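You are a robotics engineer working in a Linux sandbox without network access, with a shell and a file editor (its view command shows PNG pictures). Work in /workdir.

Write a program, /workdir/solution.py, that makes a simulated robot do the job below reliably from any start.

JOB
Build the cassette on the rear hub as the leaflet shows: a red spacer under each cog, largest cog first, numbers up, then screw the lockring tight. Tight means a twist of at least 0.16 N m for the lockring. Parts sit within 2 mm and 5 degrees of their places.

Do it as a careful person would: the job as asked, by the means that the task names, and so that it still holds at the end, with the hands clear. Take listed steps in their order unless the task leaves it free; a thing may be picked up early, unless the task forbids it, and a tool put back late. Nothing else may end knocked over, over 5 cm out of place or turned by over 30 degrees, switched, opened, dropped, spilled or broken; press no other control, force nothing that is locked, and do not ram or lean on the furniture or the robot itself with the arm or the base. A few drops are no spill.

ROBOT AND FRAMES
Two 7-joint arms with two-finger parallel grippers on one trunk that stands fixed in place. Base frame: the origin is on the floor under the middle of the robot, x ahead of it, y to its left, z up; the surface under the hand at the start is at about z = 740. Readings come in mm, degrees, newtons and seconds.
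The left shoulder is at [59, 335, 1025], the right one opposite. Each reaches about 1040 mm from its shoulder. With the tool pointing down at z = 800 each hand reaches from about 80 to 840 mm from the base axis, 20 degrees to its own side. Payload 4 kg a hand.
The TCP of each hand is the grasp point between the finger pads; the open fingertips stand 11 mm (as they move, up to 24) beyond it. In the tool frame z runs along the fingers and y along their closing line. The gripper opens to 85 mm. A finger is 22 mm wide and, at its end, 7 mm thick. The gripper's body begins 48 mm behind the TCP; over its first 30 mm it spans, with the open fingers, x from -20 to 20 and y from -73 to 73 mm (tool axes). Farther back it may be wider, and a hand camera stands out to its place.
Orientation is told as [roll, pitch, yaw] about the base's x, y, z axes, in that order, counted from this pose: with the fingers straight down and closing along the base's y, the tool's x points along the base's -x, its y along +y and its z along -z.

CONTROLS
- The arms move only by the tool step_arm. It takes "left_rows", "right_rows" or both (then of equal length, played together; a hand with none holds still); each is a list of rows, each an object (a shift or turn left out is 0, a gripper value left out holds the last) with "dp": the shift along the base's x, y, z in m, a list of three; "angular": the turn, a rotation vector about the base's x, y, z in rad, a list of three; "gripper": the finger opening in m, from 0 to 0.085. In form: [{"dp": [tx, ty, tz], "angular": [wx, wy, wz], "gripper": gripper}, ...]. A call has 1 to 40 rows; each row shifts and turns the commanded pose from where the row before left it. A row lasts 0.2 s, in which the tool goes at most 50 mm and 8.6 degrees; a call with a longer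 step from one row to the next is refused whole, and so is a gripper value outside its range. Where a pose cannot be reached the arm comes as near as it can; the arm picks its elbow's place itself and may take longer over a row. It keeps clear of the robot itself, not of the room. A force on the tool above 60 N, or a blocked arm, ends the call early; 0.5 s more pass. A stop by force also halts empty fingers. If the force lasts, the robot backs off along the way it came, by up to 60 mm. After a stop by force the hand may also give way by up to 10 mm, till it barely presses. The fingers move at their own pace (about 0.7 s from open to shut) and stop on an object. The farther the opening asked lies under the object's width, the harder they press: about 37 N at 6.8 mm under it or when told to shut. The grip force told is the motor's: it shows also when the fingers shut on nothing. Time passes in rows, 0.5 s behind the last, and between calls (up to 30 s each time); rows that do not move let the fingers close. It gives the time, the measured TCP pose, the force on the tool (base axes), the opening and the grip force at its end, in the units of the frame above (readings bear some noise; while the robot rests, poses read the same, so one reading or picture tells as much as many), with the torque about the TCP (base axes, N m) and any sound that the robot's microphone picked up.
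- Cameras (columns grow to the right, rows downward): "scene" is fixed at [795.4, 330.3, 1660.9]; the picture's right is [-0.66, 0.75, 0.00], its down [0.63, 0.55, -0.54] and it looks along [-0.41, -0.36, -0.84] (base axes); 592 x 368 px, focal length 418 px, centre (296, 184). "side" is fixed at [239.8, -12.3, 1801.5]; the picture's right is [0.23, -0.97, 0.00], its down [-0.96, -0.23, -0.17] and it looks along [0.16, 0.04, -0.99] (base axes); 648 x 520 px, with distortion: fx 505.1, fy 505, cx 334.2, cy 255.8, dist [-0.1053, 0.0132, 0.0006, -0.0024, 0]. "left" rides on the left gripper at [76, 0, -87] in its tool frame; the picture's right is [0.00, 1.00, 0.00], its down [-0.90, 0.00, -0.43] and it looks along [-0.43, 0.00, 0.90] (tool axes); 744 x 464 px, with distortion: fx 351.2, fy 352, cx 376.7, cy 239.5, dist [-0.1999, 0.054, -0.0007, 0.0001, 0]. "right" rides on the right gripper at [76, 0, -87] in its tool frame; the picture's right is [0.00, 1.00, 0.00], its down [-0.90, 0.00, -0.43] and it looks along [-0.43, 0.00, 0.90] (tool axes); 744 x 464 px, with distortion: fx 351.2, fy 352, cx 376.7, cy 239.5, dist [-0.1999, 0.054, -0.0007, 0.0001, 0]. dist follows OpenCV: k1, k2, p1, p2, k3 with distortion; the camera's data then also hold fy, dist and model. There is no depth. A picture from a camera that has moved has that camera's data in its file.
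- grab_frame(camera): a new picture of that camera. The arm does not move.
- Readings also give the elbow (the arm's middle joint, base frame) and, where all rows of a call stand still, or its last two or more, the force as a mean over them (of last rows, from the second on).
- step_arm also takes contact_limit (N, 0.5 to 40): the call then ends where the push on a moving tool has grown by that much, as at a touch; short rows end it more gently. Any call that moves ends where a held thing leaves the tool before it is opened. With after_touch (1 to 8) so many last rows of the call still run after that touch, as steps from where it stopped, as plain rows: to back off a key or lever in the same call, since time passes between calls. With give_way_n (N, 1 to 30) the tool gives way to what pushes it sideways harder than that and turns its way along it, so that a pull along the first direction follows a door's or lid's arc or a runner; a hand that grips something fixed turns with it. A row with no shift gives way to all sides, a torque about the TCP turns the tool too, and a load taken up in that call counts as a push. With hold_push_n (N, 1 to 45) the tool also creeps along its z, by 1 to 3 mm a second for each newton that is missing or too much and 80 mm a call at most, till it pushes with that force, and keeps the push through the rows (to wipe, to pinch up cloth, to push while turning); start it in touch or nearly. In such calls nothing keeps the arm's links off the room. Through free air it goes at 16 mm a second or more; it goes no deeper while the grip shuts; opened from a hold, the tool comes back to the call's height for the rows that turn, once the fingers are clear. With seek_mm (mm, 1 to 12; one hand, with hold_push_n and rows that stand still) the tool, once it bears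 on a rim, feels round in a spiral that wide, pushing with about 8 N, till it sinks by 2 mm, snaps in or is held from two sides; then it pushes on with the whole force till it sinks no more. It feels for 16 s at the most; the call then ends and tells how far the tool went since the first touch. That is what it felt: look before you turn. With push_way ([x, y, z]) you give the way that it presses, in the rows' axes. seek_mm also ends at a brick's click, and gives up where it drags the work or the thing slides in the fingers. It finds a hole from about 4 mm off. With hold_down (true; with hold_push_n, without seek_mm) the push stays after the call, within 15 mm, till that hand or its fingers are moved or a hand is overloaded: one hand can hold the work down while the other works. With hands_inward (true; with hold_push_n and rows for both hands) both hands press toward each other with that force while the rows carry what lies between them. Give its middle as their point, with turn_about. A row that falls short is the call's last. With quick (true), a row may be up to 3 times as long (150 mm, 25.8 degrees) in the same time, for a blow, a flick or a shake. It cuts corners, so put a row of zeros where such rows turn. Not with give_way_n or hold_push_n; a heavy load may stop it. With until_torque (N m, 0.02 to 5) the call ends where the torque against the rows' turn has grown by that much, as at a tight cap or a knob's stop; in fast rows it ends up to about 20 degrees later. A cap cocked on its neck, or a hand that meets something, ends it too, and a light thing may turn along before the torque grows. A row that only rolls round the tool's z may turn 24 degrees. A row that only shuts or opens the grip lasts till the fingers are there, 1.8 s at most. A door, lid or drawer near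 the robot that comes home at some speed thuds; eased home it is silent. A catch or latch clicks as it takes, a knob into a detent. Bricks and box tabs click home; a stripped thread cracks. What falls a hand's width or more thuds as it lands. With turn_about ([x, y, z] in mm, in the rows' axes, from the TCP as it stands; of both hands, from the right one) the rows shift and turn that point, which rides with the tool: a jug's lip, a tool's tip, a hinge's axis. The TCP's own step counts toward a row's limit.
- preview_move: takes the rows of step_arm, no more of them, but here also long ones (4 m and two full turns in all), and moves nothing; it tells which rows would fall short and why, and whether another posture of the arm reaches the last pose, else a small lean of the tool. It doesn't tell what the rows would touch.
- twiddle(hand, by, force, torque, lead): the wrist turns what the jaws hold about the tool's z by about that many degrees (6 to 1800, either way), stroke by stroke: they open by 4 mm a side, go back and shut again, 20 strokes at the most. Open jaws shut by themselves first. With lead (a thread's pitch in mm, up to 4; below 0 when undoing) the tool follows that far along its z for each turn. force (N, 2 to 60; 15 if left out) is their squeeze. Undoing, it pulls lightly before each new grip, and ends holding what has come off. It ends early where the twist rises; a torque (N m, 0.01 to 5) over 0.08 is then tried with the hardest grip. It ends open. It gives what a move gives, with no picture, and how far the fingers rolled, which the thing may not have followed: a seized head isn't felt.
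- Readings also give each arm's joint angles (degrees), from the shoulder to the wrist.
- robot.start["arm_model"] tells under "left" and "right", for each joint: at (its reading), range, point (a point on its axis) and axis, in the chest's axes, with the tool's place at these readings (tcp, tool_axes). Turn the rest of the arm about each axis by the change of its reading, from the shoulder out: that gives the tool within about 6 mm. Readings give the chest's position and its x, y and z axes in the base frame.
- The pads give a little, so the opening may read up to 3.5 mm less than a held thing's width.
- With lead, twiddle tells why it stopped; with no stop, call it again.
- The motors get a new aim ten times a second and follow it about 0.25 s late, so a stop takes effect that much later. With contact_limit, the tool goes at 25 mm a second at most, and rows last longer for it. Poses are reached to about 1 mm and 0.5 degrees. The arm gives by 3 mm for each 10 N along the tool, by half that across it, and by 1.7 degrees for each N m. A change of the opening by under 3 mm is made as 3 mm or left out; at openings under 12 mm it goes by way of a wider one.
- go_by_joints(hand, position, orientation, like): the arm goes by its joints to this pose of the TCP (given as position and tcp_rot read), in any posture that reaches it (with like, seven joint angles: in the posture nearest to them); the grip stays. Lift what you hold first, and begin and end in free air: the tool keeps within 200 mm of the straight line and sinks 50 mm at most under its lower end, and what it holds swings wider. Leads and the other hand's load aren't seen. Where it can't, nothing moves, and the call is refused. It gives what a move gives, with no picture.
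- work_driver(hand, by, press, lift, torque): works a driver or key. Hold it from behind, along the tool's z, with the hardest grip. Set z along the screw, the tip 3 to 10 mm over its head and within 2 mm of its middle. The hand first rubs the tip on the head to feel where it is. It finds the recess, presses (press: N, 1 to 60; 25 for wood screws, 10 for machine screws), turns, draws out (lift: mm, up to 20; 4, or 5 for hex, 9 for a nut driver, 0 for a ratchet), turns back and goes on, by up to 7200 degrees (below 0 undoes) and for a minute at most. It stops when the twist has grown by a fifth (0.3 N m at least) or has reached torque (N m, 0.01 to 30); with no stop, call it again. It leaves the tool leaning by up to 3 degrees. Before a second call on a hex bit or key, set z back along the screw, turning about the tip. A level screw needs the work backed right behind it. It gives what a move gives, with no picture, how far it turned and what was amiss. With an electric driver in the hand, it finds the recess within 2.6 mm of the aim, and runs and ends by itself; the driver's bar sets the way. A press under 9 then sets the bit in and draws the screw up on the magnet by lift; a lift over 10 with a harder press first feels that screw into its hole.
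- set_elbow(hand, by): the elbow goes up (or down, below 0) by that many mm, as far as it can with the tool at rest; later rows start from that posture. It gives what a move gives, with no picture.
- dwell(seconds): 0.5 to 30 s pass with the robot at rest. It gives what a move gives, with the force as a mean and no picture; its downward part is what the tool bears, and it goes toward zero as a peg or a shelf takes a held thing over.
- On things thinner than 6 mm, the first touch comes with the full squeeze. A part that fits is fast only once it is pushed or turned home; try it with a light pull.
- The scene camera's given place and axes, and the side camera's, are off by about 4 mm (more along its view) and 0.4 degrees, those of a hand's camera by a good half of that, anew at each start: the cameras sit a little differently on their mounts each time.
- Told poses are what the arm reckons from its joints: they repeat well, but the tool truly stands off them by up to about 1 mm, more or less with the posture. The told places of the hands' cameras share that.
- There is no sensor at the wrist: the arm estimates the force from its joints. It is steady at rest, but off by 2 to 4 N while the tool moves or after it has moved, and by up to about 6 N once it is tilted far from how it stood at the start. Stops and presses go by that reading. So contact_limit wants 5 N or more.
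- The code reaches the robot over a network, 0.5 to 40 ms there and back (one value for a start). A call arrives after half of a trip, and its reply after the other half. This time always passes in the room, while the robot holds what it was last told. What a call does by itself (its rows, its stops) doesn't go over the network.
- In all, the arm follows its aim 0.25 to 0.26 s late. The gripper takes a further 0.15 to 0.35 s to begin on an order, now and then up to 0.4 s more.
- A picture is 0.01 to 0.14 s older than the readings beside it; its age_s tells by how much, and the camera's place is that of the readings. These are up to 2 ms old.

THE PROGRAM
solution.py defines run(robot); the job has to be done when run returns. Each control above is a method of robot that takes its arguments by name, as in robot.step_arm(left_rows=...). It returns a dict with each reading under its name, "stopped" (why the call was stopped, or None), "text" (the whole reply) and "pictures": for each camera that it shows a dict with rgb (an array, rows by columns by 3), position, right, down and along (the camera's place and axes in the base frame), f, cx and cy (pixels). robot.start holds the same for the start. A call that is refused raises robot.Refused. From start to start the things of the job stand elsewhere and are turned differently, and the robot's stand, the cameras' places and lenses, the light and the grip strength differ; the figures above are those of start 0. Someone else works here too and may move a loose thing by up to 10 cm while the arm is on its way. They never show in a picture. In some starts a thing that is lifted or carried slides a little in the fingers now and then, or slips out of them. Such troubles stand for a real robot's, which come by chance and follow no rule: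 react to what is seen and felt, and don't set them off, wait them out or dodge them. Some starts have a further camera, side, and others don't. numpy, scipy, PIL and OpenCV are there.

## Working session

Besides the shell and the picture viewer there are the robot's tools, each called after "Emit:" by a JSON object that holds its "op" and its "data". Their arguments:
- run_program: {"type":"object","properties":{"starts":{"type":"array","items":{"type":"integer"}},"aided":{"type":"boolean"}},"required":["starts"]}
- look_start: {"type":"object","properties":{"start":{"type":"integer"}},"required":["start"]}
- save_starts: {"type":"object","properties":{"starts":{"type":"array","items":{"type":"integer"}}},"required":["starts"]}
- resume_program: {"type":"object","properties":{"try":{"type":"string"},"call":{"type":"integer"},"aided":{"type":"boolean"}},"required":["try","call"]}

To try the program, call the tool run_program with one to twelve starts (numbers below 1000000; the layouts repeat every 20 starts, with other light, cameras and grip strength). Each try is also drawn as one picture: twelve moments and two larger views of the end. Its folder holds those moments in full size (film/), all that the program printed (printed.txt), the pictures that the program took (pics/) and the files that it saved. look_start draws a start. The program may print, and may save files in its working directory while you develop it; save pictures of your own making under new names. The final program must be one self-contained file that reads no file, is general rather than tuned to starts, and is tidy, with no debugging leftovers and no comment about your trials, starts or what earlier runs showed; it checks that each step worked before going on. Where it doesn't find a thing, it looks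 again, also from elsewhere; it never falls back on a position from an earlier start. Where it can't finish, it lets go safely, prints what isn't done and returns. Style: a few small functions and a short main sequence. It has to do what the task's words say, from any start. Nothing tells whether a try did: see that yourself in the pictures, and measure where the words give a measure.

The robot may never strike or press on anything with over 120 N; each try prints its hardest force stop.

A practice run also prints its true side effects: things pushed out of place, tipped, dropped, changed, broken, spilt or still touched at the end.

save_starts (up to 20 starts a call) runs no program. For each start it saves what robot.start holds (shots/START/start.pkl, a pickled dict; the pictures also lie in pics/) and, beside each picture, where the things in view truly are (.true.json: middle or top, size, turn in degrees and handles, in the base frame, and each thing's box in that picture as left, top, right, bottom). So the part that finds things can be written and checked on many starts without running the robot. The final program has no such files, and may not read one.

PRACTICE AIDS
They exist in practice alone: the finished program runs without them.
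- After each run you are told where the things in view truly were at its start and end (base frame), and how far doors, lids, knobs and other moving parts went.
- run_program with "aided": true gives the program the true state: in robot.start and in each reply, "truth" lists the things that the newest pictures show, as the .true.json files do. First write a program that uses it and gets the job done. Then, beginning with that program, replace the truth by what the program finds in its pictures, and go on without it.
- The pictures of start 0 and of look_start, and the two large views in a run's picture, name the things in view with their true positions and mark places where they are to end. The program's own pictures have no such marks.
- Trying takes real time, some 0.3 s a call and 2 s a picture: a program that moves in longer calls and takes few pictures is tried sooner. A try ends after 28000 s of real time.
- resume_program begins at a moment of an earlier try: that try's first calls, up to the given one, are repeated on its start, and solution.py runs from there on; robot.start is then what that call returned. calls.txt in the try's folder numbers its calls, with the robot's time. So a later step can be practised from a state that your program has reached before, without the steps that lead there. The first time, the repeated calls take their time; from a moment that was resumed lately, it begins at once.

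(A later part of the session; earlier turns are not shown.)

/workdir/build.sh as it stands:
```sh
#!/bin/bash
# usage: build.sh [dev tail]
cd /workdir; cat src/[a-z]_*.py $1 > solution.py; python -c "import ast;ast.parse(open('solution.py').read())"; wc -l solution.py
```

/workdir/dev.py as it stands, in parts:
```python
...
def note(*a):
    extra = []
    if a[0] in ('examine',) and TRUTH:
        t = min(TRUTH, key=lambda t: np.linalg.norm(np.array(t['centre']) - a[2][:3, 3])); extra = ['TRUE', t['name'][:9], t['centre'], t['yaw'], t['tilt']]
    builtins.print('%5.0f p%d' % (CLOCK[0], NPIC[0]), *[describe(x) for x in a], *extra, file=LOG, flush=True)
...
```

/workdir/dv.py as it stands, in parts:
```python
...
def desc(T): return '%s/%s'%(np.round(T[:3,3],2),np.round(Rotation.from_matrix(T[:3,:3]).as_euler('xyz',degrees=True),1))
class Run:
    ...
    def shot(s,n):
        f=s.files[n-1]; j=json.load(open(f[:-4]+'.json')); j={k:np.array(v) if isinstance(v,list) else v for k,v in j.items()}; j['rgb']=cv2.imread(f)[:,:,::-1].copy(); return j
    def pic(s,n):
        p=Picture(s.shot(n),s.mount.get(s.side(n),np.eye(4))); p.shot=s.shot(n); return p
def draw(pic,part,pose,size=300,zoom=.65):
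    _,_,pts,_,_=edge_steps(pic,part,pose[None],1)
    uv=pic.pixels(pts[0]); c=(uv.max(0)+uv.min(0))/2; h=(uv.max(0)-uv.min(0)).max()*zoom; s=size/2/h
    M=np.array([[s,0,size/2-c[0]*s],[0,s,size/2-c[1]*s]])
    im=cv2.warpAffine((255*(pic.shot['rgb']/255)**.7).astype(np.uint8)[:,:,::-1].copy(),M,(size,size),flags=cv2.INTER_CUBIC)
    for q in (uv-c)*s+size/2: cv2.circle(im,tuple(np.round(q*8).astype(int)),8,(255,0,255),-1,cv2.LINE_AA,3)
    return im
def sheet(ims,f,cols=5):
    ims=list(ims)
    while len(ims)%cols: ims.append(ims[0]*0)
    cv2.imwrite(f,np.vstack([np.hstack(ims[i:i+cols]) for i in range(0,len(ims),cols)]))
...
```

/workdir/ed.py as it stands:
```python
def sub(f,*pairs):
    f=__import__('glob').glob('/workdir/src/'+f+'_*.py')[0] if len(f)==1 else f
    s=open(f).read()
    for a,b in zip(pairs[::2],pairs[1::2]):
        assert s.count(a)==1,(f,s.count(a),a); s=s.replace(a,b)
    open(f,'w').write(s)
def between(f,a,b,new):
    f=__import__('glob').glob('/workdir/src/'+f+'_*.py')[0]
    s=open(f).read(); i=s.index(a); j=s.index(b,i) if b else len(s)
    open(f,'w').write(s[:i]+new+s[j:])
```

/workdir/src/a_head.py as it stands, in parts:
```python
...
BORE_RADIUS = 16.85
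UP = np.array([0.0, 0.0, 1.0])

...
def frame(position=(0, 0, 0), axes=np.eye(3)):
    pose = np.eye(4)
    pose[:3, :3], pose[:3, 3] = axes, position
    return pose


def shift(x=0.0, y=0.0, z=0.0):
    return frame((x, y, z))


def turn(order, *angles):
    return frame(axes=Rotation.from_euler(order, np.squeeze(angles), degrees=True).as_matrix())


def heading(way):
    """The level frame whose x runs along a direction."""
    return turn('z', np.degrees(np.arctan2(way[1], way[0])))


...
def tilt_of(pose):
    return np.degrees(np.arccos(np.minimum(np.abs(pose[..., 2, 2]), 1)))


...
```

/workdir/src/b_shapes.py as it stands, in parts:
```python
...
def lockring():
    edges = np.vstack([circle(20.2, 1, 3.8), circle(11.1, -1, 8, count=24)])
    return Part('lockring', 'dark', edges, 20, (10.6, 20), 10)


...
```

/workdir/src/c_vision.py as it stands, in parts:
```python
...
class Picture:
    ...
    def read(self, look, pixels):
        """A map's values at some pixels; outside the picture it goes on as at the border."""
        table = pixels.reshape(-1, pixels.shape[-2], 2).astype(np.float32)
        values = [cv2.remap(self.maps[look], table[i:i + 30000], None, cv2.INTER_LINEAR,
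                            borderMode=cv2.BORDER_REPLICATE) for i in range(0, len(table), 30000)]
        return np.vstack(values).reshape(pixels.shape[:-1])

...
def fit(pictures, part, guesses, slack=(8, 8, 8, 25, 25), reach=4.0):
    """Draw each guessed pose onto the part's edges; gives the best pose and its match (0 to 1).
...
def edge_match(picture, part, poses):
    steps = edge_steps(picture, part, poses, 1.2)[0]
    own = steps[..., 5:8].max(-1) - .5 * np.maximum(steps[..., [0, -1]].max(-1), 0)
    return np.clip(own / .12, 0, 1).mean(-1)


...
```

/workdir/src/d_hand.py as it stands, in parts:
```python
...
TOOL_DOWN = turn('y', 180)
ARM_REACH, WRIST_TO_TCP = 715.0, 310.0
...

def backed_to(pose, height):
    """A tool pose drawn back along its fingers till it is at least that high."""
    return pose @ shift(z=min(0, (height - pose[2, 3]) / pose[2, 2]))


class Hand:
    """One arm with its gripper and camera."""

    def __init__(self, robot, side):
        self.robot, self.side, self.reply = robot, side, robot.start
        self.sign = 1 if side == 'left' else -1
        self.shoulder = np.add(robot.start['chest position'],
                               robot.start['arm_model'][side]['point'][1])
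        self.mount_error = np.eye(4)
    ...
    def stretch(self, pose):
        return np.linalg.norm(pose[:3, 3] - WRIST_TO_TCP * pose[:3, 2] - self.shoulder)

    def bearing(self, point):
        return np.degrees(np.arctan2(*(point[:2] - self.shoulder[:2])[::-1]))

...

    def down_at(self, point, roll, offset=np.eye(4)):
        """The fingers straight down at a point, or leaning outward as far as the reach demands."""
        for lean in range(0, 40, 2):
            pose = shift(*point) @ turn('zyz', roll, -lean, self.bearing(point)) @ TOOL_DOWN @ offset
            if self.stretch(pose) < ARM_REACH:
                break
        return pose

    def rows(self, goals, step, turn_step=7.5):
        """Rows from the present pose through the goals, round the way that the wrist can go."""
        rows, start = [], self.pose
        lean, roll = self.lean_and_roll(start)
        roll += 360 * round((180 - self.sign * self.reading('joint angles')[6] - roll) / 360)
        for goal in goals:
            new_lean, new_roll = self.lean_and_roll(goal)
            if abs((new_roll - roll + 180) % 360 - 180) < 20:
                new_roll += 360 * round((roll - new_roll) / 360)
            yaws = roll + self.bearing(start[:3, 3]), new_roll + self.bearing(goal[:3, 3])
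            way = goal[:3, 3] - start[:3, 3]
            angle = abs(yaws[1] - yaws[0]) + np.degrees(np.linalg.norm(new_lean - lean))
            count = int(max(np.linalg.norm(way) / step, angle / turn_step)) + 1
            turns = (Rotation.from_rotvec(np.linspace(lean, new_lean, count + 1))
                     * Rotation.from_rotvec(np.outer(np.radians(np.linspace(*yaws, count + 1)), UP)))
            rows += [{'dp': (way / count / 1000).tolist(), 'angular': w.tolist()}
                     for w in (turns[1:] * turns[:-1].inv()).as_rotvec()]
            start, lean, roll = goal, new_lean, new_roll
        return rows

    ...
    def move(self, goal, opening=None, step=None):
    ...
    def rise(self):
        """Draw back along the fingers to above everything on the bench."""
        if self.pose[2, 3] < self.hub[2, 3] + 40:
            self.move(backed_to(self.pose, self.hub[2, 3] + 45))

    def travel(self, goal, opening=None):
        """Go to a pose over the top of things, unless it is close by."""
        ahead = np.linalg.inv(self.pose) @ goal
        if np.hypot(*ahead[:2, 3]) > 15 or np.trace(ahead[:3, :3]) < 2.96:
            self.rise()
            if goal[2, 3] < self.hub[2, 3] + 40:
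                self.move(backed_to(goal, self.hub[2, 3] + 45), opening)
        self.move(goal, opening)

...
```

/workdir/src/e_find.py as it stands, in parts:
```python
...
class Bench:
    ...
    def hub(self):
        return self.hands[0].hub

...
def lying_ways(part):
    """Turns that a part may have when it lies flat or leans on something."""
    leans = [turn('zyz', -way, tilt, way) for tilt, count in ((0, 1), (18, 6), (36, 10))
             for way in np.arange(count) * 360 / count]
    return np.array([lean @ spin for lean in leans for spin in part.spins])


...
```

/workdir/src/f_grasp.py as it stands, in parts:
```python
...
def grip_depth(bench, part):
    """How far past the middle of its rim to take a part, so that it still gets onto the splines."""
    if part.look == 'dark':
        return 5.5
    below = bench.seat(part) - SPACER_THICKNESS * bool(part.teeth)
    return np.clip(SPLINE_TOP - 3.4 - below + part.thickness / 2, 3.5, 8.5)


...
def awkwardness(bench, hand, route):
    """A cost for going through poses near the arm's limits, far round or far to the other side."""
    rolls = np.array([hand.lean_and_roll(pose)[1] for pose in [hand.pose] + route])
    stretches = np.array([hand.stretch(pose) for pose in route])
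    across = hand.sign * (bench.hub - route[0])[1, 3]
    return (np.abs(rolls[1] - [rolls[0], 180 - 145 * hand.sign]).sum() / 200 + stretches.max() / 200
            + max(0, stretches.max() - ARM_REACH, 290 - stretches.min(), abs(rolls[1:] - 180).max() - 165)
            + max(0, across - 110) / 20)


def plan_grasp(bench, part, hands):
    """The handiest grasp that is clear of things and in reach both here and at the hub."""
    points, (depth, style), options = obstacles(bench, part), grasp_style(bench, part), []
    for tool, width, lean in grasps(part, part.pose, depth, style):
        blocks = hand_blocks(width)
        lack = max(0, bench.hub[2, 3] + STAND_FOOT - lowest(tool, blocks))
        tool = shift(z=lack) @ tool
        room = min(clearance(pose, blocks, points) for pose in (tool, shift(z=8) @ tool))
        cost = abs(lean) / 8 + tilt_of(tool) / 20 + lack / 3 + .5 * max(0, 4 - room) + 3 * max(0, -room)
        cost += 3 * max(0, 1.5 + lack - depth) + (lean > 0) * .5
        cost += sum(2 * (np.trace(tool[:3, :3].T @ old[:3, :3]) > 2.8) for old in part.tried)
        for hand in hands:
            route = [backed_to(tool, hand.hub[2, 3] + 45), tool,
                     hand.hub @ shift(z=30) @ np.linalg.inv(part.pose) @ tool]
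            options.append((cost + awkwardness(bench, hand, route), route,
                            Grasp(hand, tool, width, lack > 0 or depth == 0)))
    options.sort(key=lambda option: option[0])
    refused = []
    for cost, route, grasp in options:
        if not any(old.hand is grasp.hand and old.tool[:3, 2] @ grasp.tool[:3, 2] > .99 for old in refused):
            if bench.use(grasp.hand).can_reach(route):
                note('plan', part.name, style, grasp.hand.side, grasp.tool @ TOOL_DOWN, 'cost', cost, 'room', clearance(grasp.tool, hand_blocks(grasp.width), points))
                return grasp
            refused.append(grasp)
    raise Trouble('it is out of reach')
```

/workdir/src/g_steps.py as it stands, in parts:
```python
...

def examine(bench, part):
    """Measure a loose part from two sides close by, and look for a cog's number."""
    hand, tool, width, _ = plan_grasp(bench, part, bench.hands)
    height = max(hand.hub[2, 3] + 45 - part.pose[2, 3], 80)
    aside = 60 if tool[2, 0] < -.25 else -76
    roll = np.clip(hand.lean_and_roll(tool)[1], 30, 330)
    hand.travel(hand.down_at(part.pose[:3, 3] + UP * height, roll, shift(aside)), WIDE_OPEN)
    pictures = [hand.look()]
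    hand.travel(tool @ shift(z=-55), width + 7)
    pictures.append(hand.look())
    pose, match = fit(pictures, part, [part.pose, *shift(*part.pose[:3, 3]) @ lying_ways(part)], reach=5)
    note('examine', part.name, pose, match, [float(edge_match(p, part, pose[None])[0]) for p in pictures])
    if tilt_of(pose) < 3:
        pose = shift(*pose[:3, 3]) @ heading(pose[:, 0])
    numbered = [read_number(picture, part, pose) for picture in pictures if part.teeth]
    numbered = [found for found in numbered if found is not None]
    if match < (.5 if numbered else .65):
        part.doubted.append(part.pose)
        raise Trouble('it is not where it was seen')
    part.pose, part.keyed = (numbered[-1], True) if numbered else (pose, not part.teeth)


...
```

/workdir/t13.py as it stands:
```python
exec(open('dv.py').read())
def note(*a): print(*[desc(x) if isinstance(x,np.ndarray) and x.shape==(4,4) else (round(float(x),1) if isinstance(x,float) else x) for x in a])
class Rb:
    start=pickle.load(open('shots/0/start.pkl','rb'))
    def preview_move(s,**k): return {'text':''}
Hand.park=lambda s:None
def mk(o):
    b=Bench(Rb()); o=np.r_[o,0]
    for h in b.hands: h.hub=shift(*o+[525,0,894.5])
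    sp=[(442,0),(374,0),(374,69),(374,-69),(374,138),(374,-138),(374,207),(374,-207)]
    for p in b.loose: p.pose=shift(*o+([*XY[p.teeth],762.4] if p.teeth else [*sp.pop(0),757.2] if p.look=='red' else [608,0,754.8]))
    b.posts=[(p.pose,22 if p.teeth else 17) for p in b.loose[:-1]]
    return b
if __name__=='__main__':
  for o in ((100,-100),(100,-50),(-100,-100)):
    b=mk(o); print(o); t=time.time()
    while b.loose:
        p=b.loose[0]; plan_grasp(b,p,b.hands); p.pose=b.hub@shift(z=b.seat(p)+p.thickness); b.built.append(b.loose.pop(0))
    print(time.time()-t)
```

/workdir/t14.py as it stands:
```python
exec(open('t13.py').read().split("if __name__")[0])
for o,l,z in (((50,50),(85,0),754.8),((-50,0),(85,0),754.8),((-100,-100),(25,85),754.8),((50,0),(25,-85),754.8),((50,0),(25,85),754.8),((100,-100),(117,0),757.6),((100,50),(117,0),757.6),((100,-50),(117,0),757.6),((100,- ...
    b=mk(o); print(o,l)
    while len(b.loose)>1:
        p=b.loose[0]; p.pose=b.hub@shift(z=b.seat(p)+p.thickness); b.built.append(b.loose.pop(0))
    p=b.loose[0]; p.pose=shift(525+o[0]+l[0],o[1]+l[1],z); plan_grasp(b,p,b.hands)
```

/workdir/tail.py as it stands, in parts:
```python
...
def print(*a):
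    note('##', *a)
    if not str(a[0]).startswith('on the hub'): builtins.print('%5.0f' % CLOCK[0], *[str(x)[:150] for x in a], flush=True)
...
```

View /workdir/runs/041_start113/film.png

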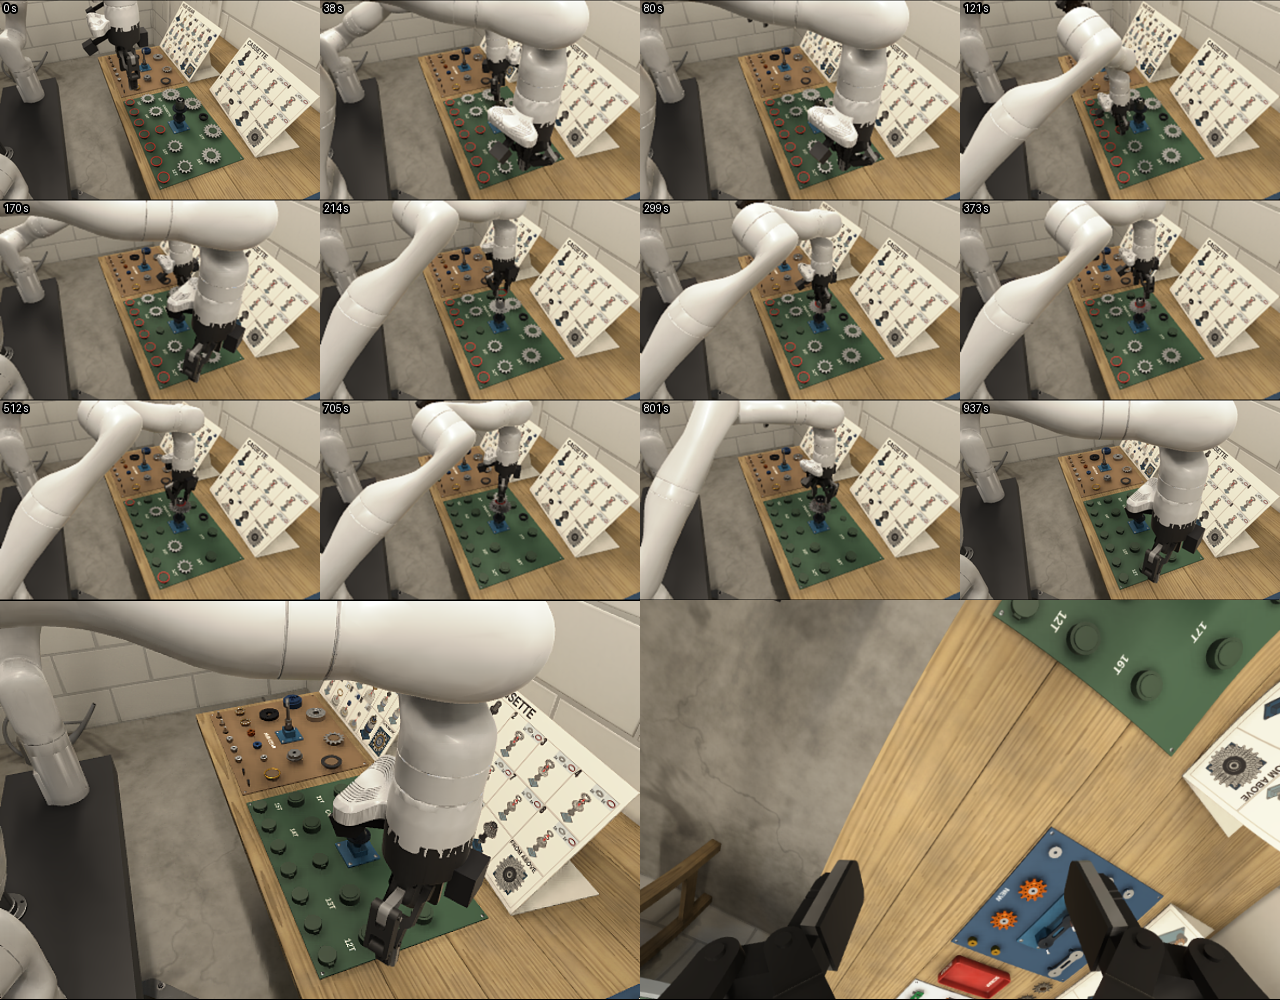

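```bash
cd /workdir && grep -h calibration runs/041_start113/log.txt runs/039*/log.txt | cut -c1-110; for r in runs/039_start101 runs/039_start114; do echo $r; grep -E " (examine|plan) " $r/log.txt | awk '{print}' | cut -c1-100 | grep examine | head -20; done; ls runs/039_start101/pics | tail -5; tail -30 runs/039_start101/log.txt | cut -c1-170
```

```text
   17 p6 calibration [624.94, -98.37, 896.63, 0.0, -2.28, -1.16, 0.06, 0.03, -0.15] [0.38, -0.64, -0.43, -0.06
   25 p6 calibration [624.94, -98.36, 894.73, 0.01, -3.07, 0.45, 0.07, 0.03, -0.15] [0.03, 0.4, -0.62, -0.44, 
   44 p12 calibration [625.55, -100.09, 892.06, -0.22, -1.96, -0.8, -0.05, 0.07, -0.11] [0.65, 0.09, -0.51, -0
   50 p12 calibration [625.34, -99.91, 894.27, -0.33, -0.8, -2.23, 0.02, 0.09, -0.19] [-0.05, 0.71, 0.24, -0.7
   18 p6 calibration [573.5, 50.46, 895.02, 2.74, -2.88, -1.4, -0.06, -0.06, 0.1] [-0.43, 0.54, 0.4, -0.27, -0
   25 p6 calibration [573.5, 50.46, 894.42, 2.74, -3.13, -0.89, -0.06, -0.06, 0.1] [0.01, -0.43, 0.55, 0.4, -0
   44 p12 calibration [574.02, 49.37, 893.42, 0.15, -1.94, -0.81, -0.03, 0.07, 0.17] [-0.3, 0.62, 0.54, -0.19,
   51 p12 calibration [574.03, 49.36, 895.12, 0.16, -1.23, -2.29, -0.04, 0.07, 0.17] [-0.03, -0.29, 0.63, 0.54
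   17 p6 calibration [624.94, -98.35, 896.13, 0.13, -2.68, -1.18, 0.01, -0.01, -0.14] [0.01, 0.1, -0.39, -0.15
   24 p6 calibration [624.94, -98.34, 894.53, 0.14, -3.35, 0.21, 0.02, -0.01, -0.13] [0.03, 0.03, 0.1, -0.38, 
   59 p13 calibration [624.97, -98.37, 896.27, 0.07, -2.66, -1.26, -0.02, -0.01, -0.03] [-0.37, 0.11, -0.02, -
   67 p13 calibration [624.96, -98.37, 894.63, 0.08, -3.35, 0.16, -0.02, -0.02, -0.03] [0.03, -0.37, 0.14, -0.
  103 p20 calibration [625.02, -98.32, 896.2, -0.19, -2.86, -1.26, -0.07, 0.07, -0.1] [0.32, 0.7, -0.34, -0.17
  110 p20 calibration [625.02, -98.32, 894.63, -0.19, -3.51, 0.1, -0.06, 0.07, -0.09] [0.02, 0.31, 0.7, -0.33,
   16 p6 calibration [475.8, -0.62, 897.43, 0.18, 1.09, 0.41, 0.02, -0.1, 0.07] [-0.02, -0.24, 0.23, 0.09, -0.
   23 p6 calibration [475.79, -0.61, 894.93, 0.19, 0.06, 2.57, 0.03, -0.1, 0.07] [0.04, 0.03, -0.23, 0.22, 0.2
   42 p12 calibration [475.65, 0.39, 891.93, 0.14, -1.24, -0.32, 0.07, 0.16, 0.13] [0.33, -0.1, 0.25, -0.07, -
   49 p12 calibration [475.66, 0.41, 894.82, 0.15, -0.04, -2.76, 0.05, 0.15, 0.12] [-0.04, 0.4, -0.13, 0.23, -
runs/039_start101
   93 p17 examine spacer 1 [490.7, 49.4, 758.6]/[-0.0, 1.9, -1.1] 0.98 [1.0, 0.9498903155326843]
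  122 p21 examine 21T cog [619.0, 235.2, 762.9]/[-0.1, 0.1, 0.2] 1.0 [1.0, 0.9971139430999756]
  157 p25 examine spacer 2 [422.8, 49.6, 758.8]/[-0.5, 2.0, 0.1] 1.0 [1.0, 0.9996757507324219]
  196 p30 examine 19T cog [684.0, 139.2, 763.2]/[-0.2, 0.3, 0.1] 1.0 [1.0, 0.9995611310005188]
  226 p34 examine spacer 3 [423.2, 118.4, 757.9]/[0.1, 1.2, 0.7] 1.0 [1.0, 0.9926590919494629]
  258 p38 examine 17T cog [682.8, -37.6, 762.7]/[0.0, 0.4, 0.0] 0.96 [0.9993390440940857, 0.92074006
  290 p42 examine spacer 4 [421.7, -19.2, 757.6]/[-1.5, 0.1, -0.2] 1.0 [1.0, 0.9899789690971375]
  320 p46 examine 16T cog [615.9, -139.3, 763.6]/[0.6, -0.0, 0.0] 0.99 [1.0, 0.9716730713844299]
  354 p51 examine spacer 5 [423.2, 187.5, 757.9]/[-0.4, 0.9, -0.6] 1.0 [0.9985432028770447, 1.0]
  383 p55 examine 15T cog [507.0, 248.5, 763.2]/[-0.1, 0.2, 2.6] 0.99 [1.0, 0.989352285861969]
  415 p59 examine spacer 6 [422.2, -87.9, 758.4]/[0.1, 1.4, 0.8] 1.0 [1.0, 0.998788058757782]
  452 p63 examine 14T cog [511.3, 152.4, 762.6]/[-0.4, -0.1, 0.1] 1.0 [1.0, 0.9997327923774719]
  480 p67 examine spacer 7 [423.2, 256.3, 758.3]/[-0.3, 1.2, 0.6] 1.0 [1.0, 1.0]
  507 p71 examine 13T cog [510.4, -53.6, 763.3]/[-0.2, 0.3, 0.1] 1.0 [1.0, 0.9922601580619812]
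  537 p75 examine spacer 8 [422.3, -156.7, 758.0]/[0.1, 0.3, -0.1] 1.0 [1.0, 1.0]
  608 p86 examine spacer 8 [417.4, -244.7, 744.3]/[-0.3, 0.3, -0.0] 1.0 [1.0, 1.0]
  642 p90 examine 12T cog [505.6, -147.5, 763.9]/[-0.2, 0.8, -0.0] 0.98 [1.0, 0.9562673568725586]
  676 p94 examine 12T cog [512.6, -140.1, 761.5]/[-23.8, 25.9, -4.8] 0.97 [1.0, 0.9469033479690552]
  706 p98 examine 12T cog [510.0, -127.6, 759.1]/[-26.1, 0.5, -7.6] 0.98 [0.9968408942222595, 0.9665
  734 p102 examine 12T cog [518.2, -126.4, 758.3]/[-23.8, 5.1, -7.8] 0.98 [0.9921714067459106, 0.965
runs/039_start114
   88 p16 examine spacer 1 [392.8, -0.5, 758.1]/[0.9, -1.8, -1.2] 1.0 [1.0, 0.9957005381584167]
802_left.png
805_left.json
805_left.png
808_left.json
808_left.png
  839 p115 plan lockring right [659.7, 41.9, 772.4]/[-0.5, 30.1, -80.5] cost 10.85 room 0.99
  844 p117 examine lockring [659.3, 47.8, 758.2]/[6.2, -0.6, 0.6] 0.53 [0.599180281162262, 0.47275516390800476]
  844 p117 ## lockring: it is not where it was seen
  849 p118 cap [573.5, 50.2, 890.1]/[-0.0, 0.0, 0.2] 1.0
  849 p118 seated [0.2, -0.3, -1.8]/[-0.2, 8.7, 1.3] 0.27
  887 p125 found lockring [658.5, 51.2, 758.7]/[1.5, 0.6, -0.7] 0.62
  887 p125 plan lockring left [660.1, 58.9, 771.0]/[-1.0, -28.6, -100.2] cost 13.47 room -0.47
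  892 p127 examine lockring [659.2, 46.9, 752.6]/[-0.2, 1.2, -0.8] 0.64 [0.8521812558174133, 0.43707549571990967]
  892 p127 ## lockring: it is not where it was seen
  902 p128 cap [573.8, 49.5, 890.8]/[0.0, 0.0, 0.2] 1.0
  902 p128 seated [0.2, -0.2, -2.5]/[-0.8, 9.0, 0.3] 0.28
  936 p135 found lockring [581.8, -72.9, 762.8]/[-5.0, 8.6, -3.4] 0.52
  940 p135 plan lockring right [584.0, -71.8, 776.9]/[-7.7, 6.4, -23.4] cost 4.14 room 8.54
  943 p137 examine lockring [584.8, -73.8, 763.9]/[1.7, -2.3, -0.0] 0.05 [0.049326930195093155, 0.0558951161801815]
  943 p137 ## lockring: it is not where it was seen
  946 p138 cap [573.4, 50.3, 890.1]/[-0.0, 0.0, 0.2] 1.0
  946 p138 seated [0.2, -0.3, -1.9]/[0.1, 8.5, 0.2] 0.31
 1000 p146 found lockring [533.7, 137.9, 754.2]/[17.2, 11.3, 2.1] 0.57
 1000 p146 plan lockring right [529.5, 139.4, 771.6]/[5.6, -10.2, -41.5] cost 12.49 room -0.16
 1009 p148 examine lockring [541.4, 136.7, 748.4]/[10.1, -7.8, -1.4] 0.16 [0.1499689519405365, 0.17451336979866028]
 1009 p148 ## lockring: it is not where it was seen
 1013 p149 cap [573.6, 49.9, 890.1]/[-0.0, 0.0, 0.2] 1.0
 1013 p149 seated [0.2, -0.2, -2.0]/[1.3, 8.2, -0.0] 0.3
 1056 p156 found lockring [854.1, 117.1, 754.5]/[-7.0, 12.1, -9.0] 0.52
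 1056 p156 plan lockring left [847.4, 120.2, 773.0]/[7.1, 17.7, 174.6] cost 19.42 room 88.87
 1062 p158 examine lockring [852.9, 112.0, 749.4]/[9.4, -9.5, -1.1] 0.25 [0.3139493465423584, 0.18513518571853638]
 1062 p158 ## lockring: it is not where it was seen
 1069 p159 cap [574.2, 49.4, 890.8]/[0.0, 0.0, 0.2] 1.0
 1069 p159 seated [0.2, -0.4, -1.6]/[-1.2, 9.4, 1.4] 0.29
 1069 p159 ## Not done: the lockring could not be put on
```

```bash
cd /workdir && cat > t15.py <<'E'
exec(open('dv.py').read())
R=Run('041_start113')
ims=[cv2.resize((255*(R.shot(n)['rgb']/255)**.7).astype(np.uint8)[:,:,::-1],None,fx=1,fy=1) for n in (92,93,18,84)]
sheet(ims,'v/a.png',2)
E
python t15.py
```

```text
(no output)
```

View /workdir/v/a.png

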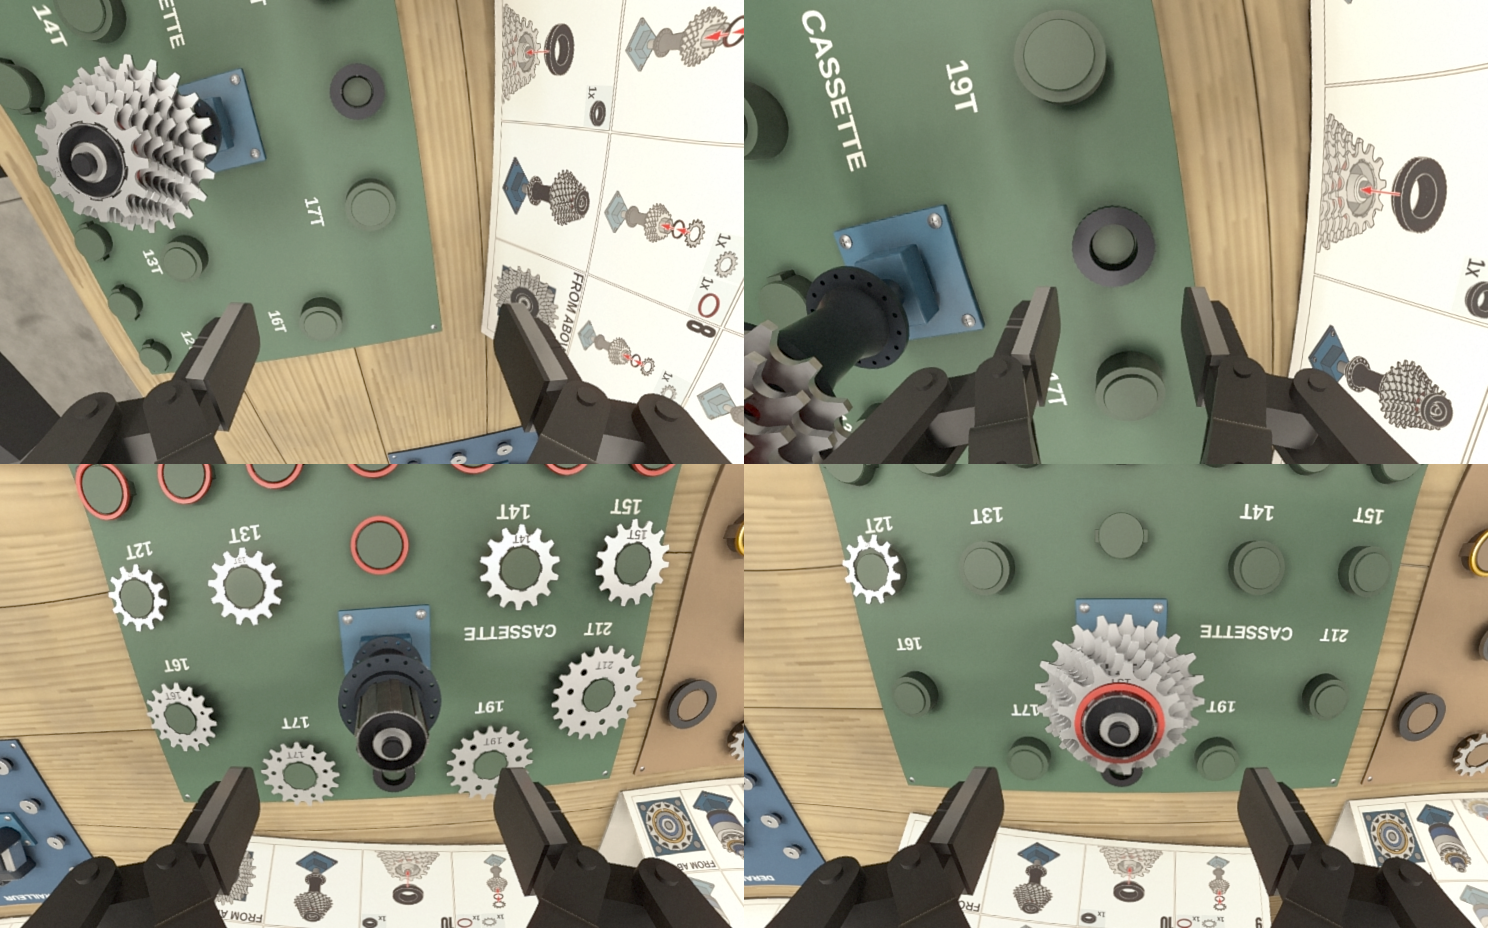

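```bash
cd /workdir && cat > e.py <<'E'
from ed import *
between('d','def backed_to','class Hand','')
between('d','    def down_at','    def rows','''    def leaning(self, pose, offset=np.eye(4)):
        """A pose with an offset, tipped toward the shoulder as far as the reach demands."""
        way = self.bearing(pose[:3, 3])
        for lean in range(0, 40, 2):
            tipped = frame(pose[:3, 3], (turn('zyz', -way, -lean, way) @ pose)[:3, :3]) @ offset
            if self.stretch(tipped) < ARM_REACH:
                break
        return tipped

    def down_at(self, point, roll, offset=np.eye(4)):
        return self.leaning(shift(*point) @ turn('z', roll + self.bearing(point)) @ TOOL_DOWN, offset)

    def above(self, pose):
        """A pose drawn back along the fingers to above everything on the bench."""
        return self.leaning(pose @ shift(z=min(0, (self.hub[2, 3] + 45 - pose[2, 3]) / pose[2, 2])))

''')
sub('d','''        """Draw back along the fingers to above everything on the bench."""
        if self.pose[2, 3] < self.hub[2, 3] + 40:
            self.move(backed_to(self.pose, self.hub[2, 3] + 45))''','''        if self.pose[2, 3] < self.hub[2, 3] + 40:
            self.move(self.above(self.pose))''','self.move(backed_to(goal, self.hub[2, 3] + 45), opening)','self.move(self.above(goal), opening)')
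sub('f','''            route = [backed_to(tool, hand.hub[2, 3] + 45), tool,
                     hand.hub @ shift(z=30) @ np.linalg.inv(part.pose) @ tool]''','''            route = [hand.above(tool), tool, hand.hub @ shift(z=30) @ np.linalg.inv(part.pose) @ tool]''',
'''            + max(0, across - 110) / 20)''','''            + max(0, across - 110) / 20 + tilt_of(np.linalg.inv(route[0]) @ route[1]) / 6)''',
'3.5, 8.5)','4.5, 8.5)')
E
python e.py; python t14.py; python t13.py | cut -c1-110
cat > t15.py <<'E'
exec(open('dv.py').read())
ims=[]
for name,ns,T in (('041_start113',(92,93),shift(742,-98.4,757.8)),('039_start101',(116,117),shift(659,50,755)),('039_start101',(126,127),shift(659,50,755))):
    R=Run(name); P=[R.pic(n) for n in ns]; L=lockring()
    for slack in ((8,8,8,25,25),(8,8,8,.1,.1)):
        pose,m=fit(P,L,[T] if slack[3]<1 else [T,*T@lying_ways(L)],slack,5); print(name,desc(pose),m,[edge_match(p,L,pose[None]) for p in P])
        ims+=[draw(p,L,pose) for p in P]
sheet(ims,'v/a.png',4)
E
python t15.py
```

```text
(50, 50) (85, 0)
plan lockring across left [662.66  50.97 768.84]/[   0.  -10. -160.] cost 12.6 room 0.9
(-50, 0) (85, 0)
plan lockring across right [562.83  -0.   768.84]/[  0. -10. 180.] cost 7.1 room 5.9
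(-100, -100) (25, 85)
plan lockring across right [450.49 -12.21 768.84]/[   0.  -10. -100.] cost 6.3 room 8.9
(50, 0) (25, -85)
plan lockring across right [601.41 -87.45 768.84]/[  0. -10. 120.] cost 7.3 room 7.1
(50, 0) (25, 85)
plan lockring across left [601.41  87.45 768.84]/[   0.  -10. -120.] cost 7.4 room 7.1
(100, -100) (117, 0)
plan lockring across right [739.83 -98.18 771.64]/[ -0. -10. -40.] cost 6.9 room 2.1
(100, 50) (117, 0)
plan lockring across left [741.51  52.79 771.64]/[  0.  10. 100.] cost 8.2 room 2.4
(100, -50) (117, 0)
plan lockring across right [741.51 -52.79 771.64]/[   0.   10. -100.] cost 8.2 room 2.4
(100, -50) (85, 0)
plan lockring across right [711.41 -58.02 768.87]/[  0.  30. -80.] cost 27.9 room -4.3
(0, 0) (117, 0)
plan lockring across right [642.     0.   771.89]/[ -0.  -0. -40.] cost 4.0 room 6.9
(100, -100)
plan spacer 1 across right [ 542.   -100.    769.06]/[ 0. -0.  0.] cost 4.8 room 1.2
plan 21T cog wedged left [671.53 106.38 763.97]/[ 0.  10.  85.7] cost 6.5 room 17.6
plan spacer 2 across right [ 474.   -100.    769.06]/[ 0. -0.  0.] cost 3.5 room 3.6
plan 19T cog across right [734.3  -10.   765.48]/[  0. -10.   0.] cost 5.4 room 15.7
plan spacer 3 across right [474.   -31.   769.06]/[ 0. -0.  0.] cost 3.5 room 3.6
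plan 17T cog across right [ 735.   -188.    768.14]/[  0.   -0.  -21.2] cost 4.3 room 5.7
plan spacer 4 across right [ 474.   -169.    769.06]/[ 0. -0.  0.] cost 3.5 room 3.6
plan 16T cog across right [ 668.   -290.    769.26]/[  0.    0.  -22.5] cost 3.3 room 12.4
plan spacer 5 across right [474.    38.   769.06]/[ 0. -0.  0.] cost 5.0 room 3.6
plan 15T cog across left [556.47  98.   770.16]/[  0. -10.   0.] cost 5.3 room 10.4
plan spacer 6 across right [ 474.   -238.    769.06]/[ -0.  -0. -20.] cost 3.5 room 3.6
plan 14T cog across right [562.     3.   771.23]/[ 0. -0.  0.] cost 3.3 room 6.9
plan spacer 7 across left [471.52 107.   769.95]/[  0. -10.   0.] cost 5.5 room 3.6
plan 13T cog across right [ 562.   -203.    773.59]/[ -0.    0.  -13.8] cost 3.3 room 4.0
plan spacer 8 across right [ 474.   -307.    773.06]/[ -0.  -0. -20.] cost 3.5 room 3.6
plan 12T cog across right [ 558.   -298.    776.83]/[ -0.   0. -30.] cost 3.3 room 4.4
plan lockring across right [ 709.41 -108.02  768.87]/[  0.  30. -80.] cost 24.7 room -3.4
5.678806304931641
(100, -50)
plan spacer 1 across right [542.   -50.   769.06]/[ 0. -0.  0.] cost 4.8 room 1.2
plan 21T cog wedged left [677.31 154.62 764.  ]/[ 0.  -0.  68.6] cost 4.1 room 18.6
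plan spacer 2 across right [474.   -50.   769.06]/[ 0. -0.  0.] cost 3.6 room 3.6
plan 19T cog across left [734.3   40.   765.48]/[  0. -10.   0.] cost 5.3 room 15.7
plan spacer 3 across right [474.    19.   769.06]/[ 0. -0.  0.] cost 3.7 room 3.6
plan 17T cog across right [ 735.   -138.    768.14]/[  0.   -0.  -10.6] cost 4.6 room 11.1
plan spacer 4 across right [ 474.   -119.    769.06]/[ 0. -0.  0.] cost 3.6 room 3.6
plan 16T cog across right [ 668.   -240.    769.26]/[  0.    0.  -22.5] cost 3.4 room 12.4
plan spacer 5 across right [474.    88.   769.06]/[ 0. -0.  0.] cost 5.1 room 3.6
plan 15T cog across left [556.47 148.   770.16]/[  0. -10.   0.] cost 5.2 room 10.4
plan spacer 6 across right [ 474.   -188.    769.06]/[ 0. -0.  0.] cost 3.6 room 3.6
plan 14T cog across right [562.    53.   771.23]/[ 0. -0.  0.] cost 3.5 room 6.9
plan spacer 7 across left [471.52 157.   769.95]/[  0. -10.   0.] cost 5.4 room 3.6
plan 13T cog across right [ 562.   -153.    773.59]/[ -0.    0.  -13.8] cost 3.4 room 4.0
plan spacer 8 across right [ 474.   -257.    773.06]/[ -0.  -0. -20.] cost 3.6 room 3.6
plan 12T cog across right [ 558.   -248.    776.83]/[ -0.   0. -30.] cost 3.5 room 4.4
plan lockring across right [709.41 -58.02 768.87]/[  0.  30. -80.] cost 24.7 room -3.4
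4.298170566558838
(-100, -100)
plan spacer 1 across right [ 342.   -100.    769.06]/[ 0. -0.  0.] cost 4.0 room 1.2
plan 21T cog wedged left [490.  86. 764.]/[ 0. -0.  0.] cost 3.2 room 11.9
plan spacer 2 across right [ 274.   -100.    769.06]/[ 0. -0.  0.] cost 2.8 room 3.6
plan 19T cog across right [535.   -10.   765.54]/[ 0. -0.  0.] cost 3.2 room 18.5
plan spacer 3 across right [274.   -31.   769.06]/[ 0. -0.  0.] cost 2.9 room 3.6
plan 17T cog across right [ 535.   -188.    768.14]/[  0.   -0.  -10.6] cost 2.8 room 11.1
plan spacer 4 across left [ 274.   -169.    769.06]/[ -0.  -0. -20.] cost 3.4 room 3.6
plan 16T cog across right [ 468.   -290.    769.26]/[  0.    0.  -22.5] cost 2.5 room 12.4
plan spacer 5 across left [274.    38.   769.06]/[ -0.  -0. -20.] cost 3.3 room 3.6
plan 15T cog across left [358.    98.   770.29]/[  0.   0. -12.] cost 3.1 room 10.4
plan spacer 6 across left [ 274.   -238.    769.06]/[ -0.  -0. -20.] cost 5.1 room 3.6
plan 14T cog across right [362.     3.   771.23]/[ 0. -0.  0.] cost 2.7 room 6.9
plan spacer 7 across left [274.   107.   770.17]/[ -0.  -0. -20.] cost 3.3 room 3.6
plan 13T cog across right [ 362.   -203.    773.59]/[ 0. -0.  0.] cost 2.5 room 6.4
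plan spacer 8 across right [ 279.22 -311.38  774.6 ]/[  0.  20. -40.] cost 6.9 room 3.6
plan 12T cog across right [ 358.   -298.    776.83]/[ -0.   0. -30.] cost 2.5 room 4.4
plan lockring across right [ 510.83 -100.    768.84]/[  0. -10. 180.] cost 7.4 room 3.9
2.21435809135437
041_start113 [742.38 -98.34 759.64]/[2.4 5.  1. ] 0.92197686 [array([0.95], dtype=float32), array([0.9], dtype=float32)]
041_start113 [742.11 -98.3  758.9 ]/[ 0. -0.  0.] 0.90203154 [array([0.87], dtype=float32), array([0.93], dtype=float32)]
039_start101 [658.59  49.07 755.03]/[ 1.2  0.7 -0.4] 0.8460623 [array([0.9], dtype=float32), array([0.79], dtype=float32)]
039_start101 [658.55  49.14 755.13]/[ 0.  0. -0.] 0.8437 [array([0.9], dtype=float32), array([0.79], dtype=float32)]
039_start101 [659.27  47.51 753.26]/[-0.5  0.9 -0.1] 0.8031056 [array([0.92], dtype=float32), array([0.69], dtype=float32)]
039_start101 [659.23  47.62 753.42]/[-0.  0.  0.] 0.76400006 [array([0.91], dtype=float32), array([0.62], dtype=float32)]
```

View /workdir/v/a.png

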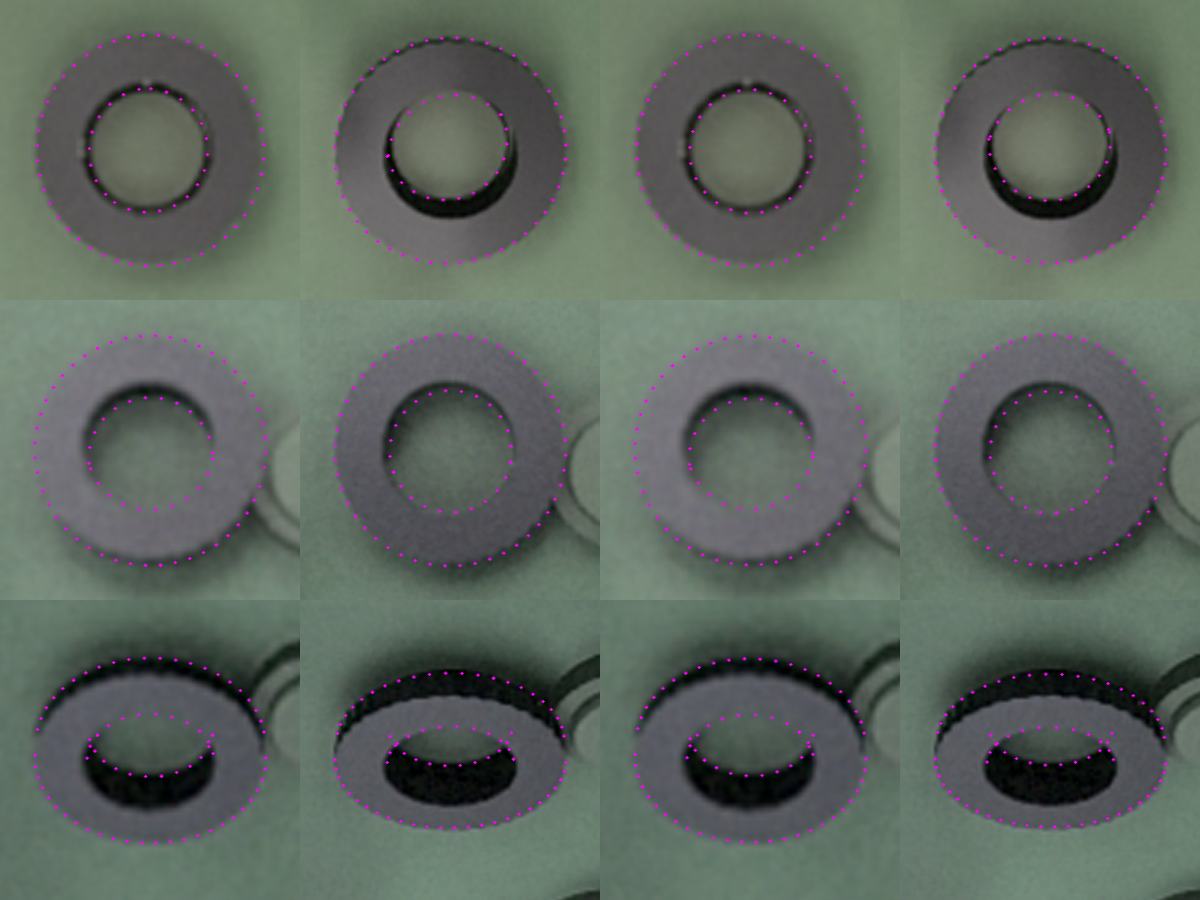

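```bash
cd /workdir && cat > e.py <<'E'
from ed import *
sub('g','''    note('examine', part.name, pose, match, [float(edge_match(p, part, pose[None])[0]) for p in pictures])
    if tilt_of(pose) < 3:
        pose = shift(*pose[:3, 3]) @ heading(pose[:, 0])
''' if False else 'def examine','def examine') if False else None
import glob
for f in 'fg':
    s=open(glob.glob('src/%s_*.py'%f)[0]).read()
    if 'def examine' in s:
        sub(f,'''    note('examine', part.name, pose, match, [float(edge_match(p, part, pose[None])[0]) for p in pictures])
    if tilt_of(pose) < 3:
        pose = shift(*pose[:3, 3]) @ heading(pose[:, 0])
''','''    if tilt_of(pose) < (8 if part.look == 'dark' else 3):
        pose = fit(pictures, part, shift(*pose[:3, 3]) @ heading(pose[:, 0]), LYING_LEVEL)[0]
    note('examine', part.name, pose, match, [float(edge_match(p, part, pose[None])[0]) for p in pictures])
''')
sub('a','UP = np.array','LYING_LEVEL = (8, 8, 8, .01, .01)       # slack of a fit that keeps a part from tilting\nUP = np.array')
E
python e.py; ./build.sh dev.py
cat > lg.sh <<'E'
#!/bin/bash
# compact log: lg.sh RUNGLOB
for r in runs/$1; do echo "== $r"; grep -v -E " (number|cap|calibration) " $r/log.txt | cut -c1-${2:-150}; done
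E
chmod +x lg.sh
```

```text
1072 solution.py
```

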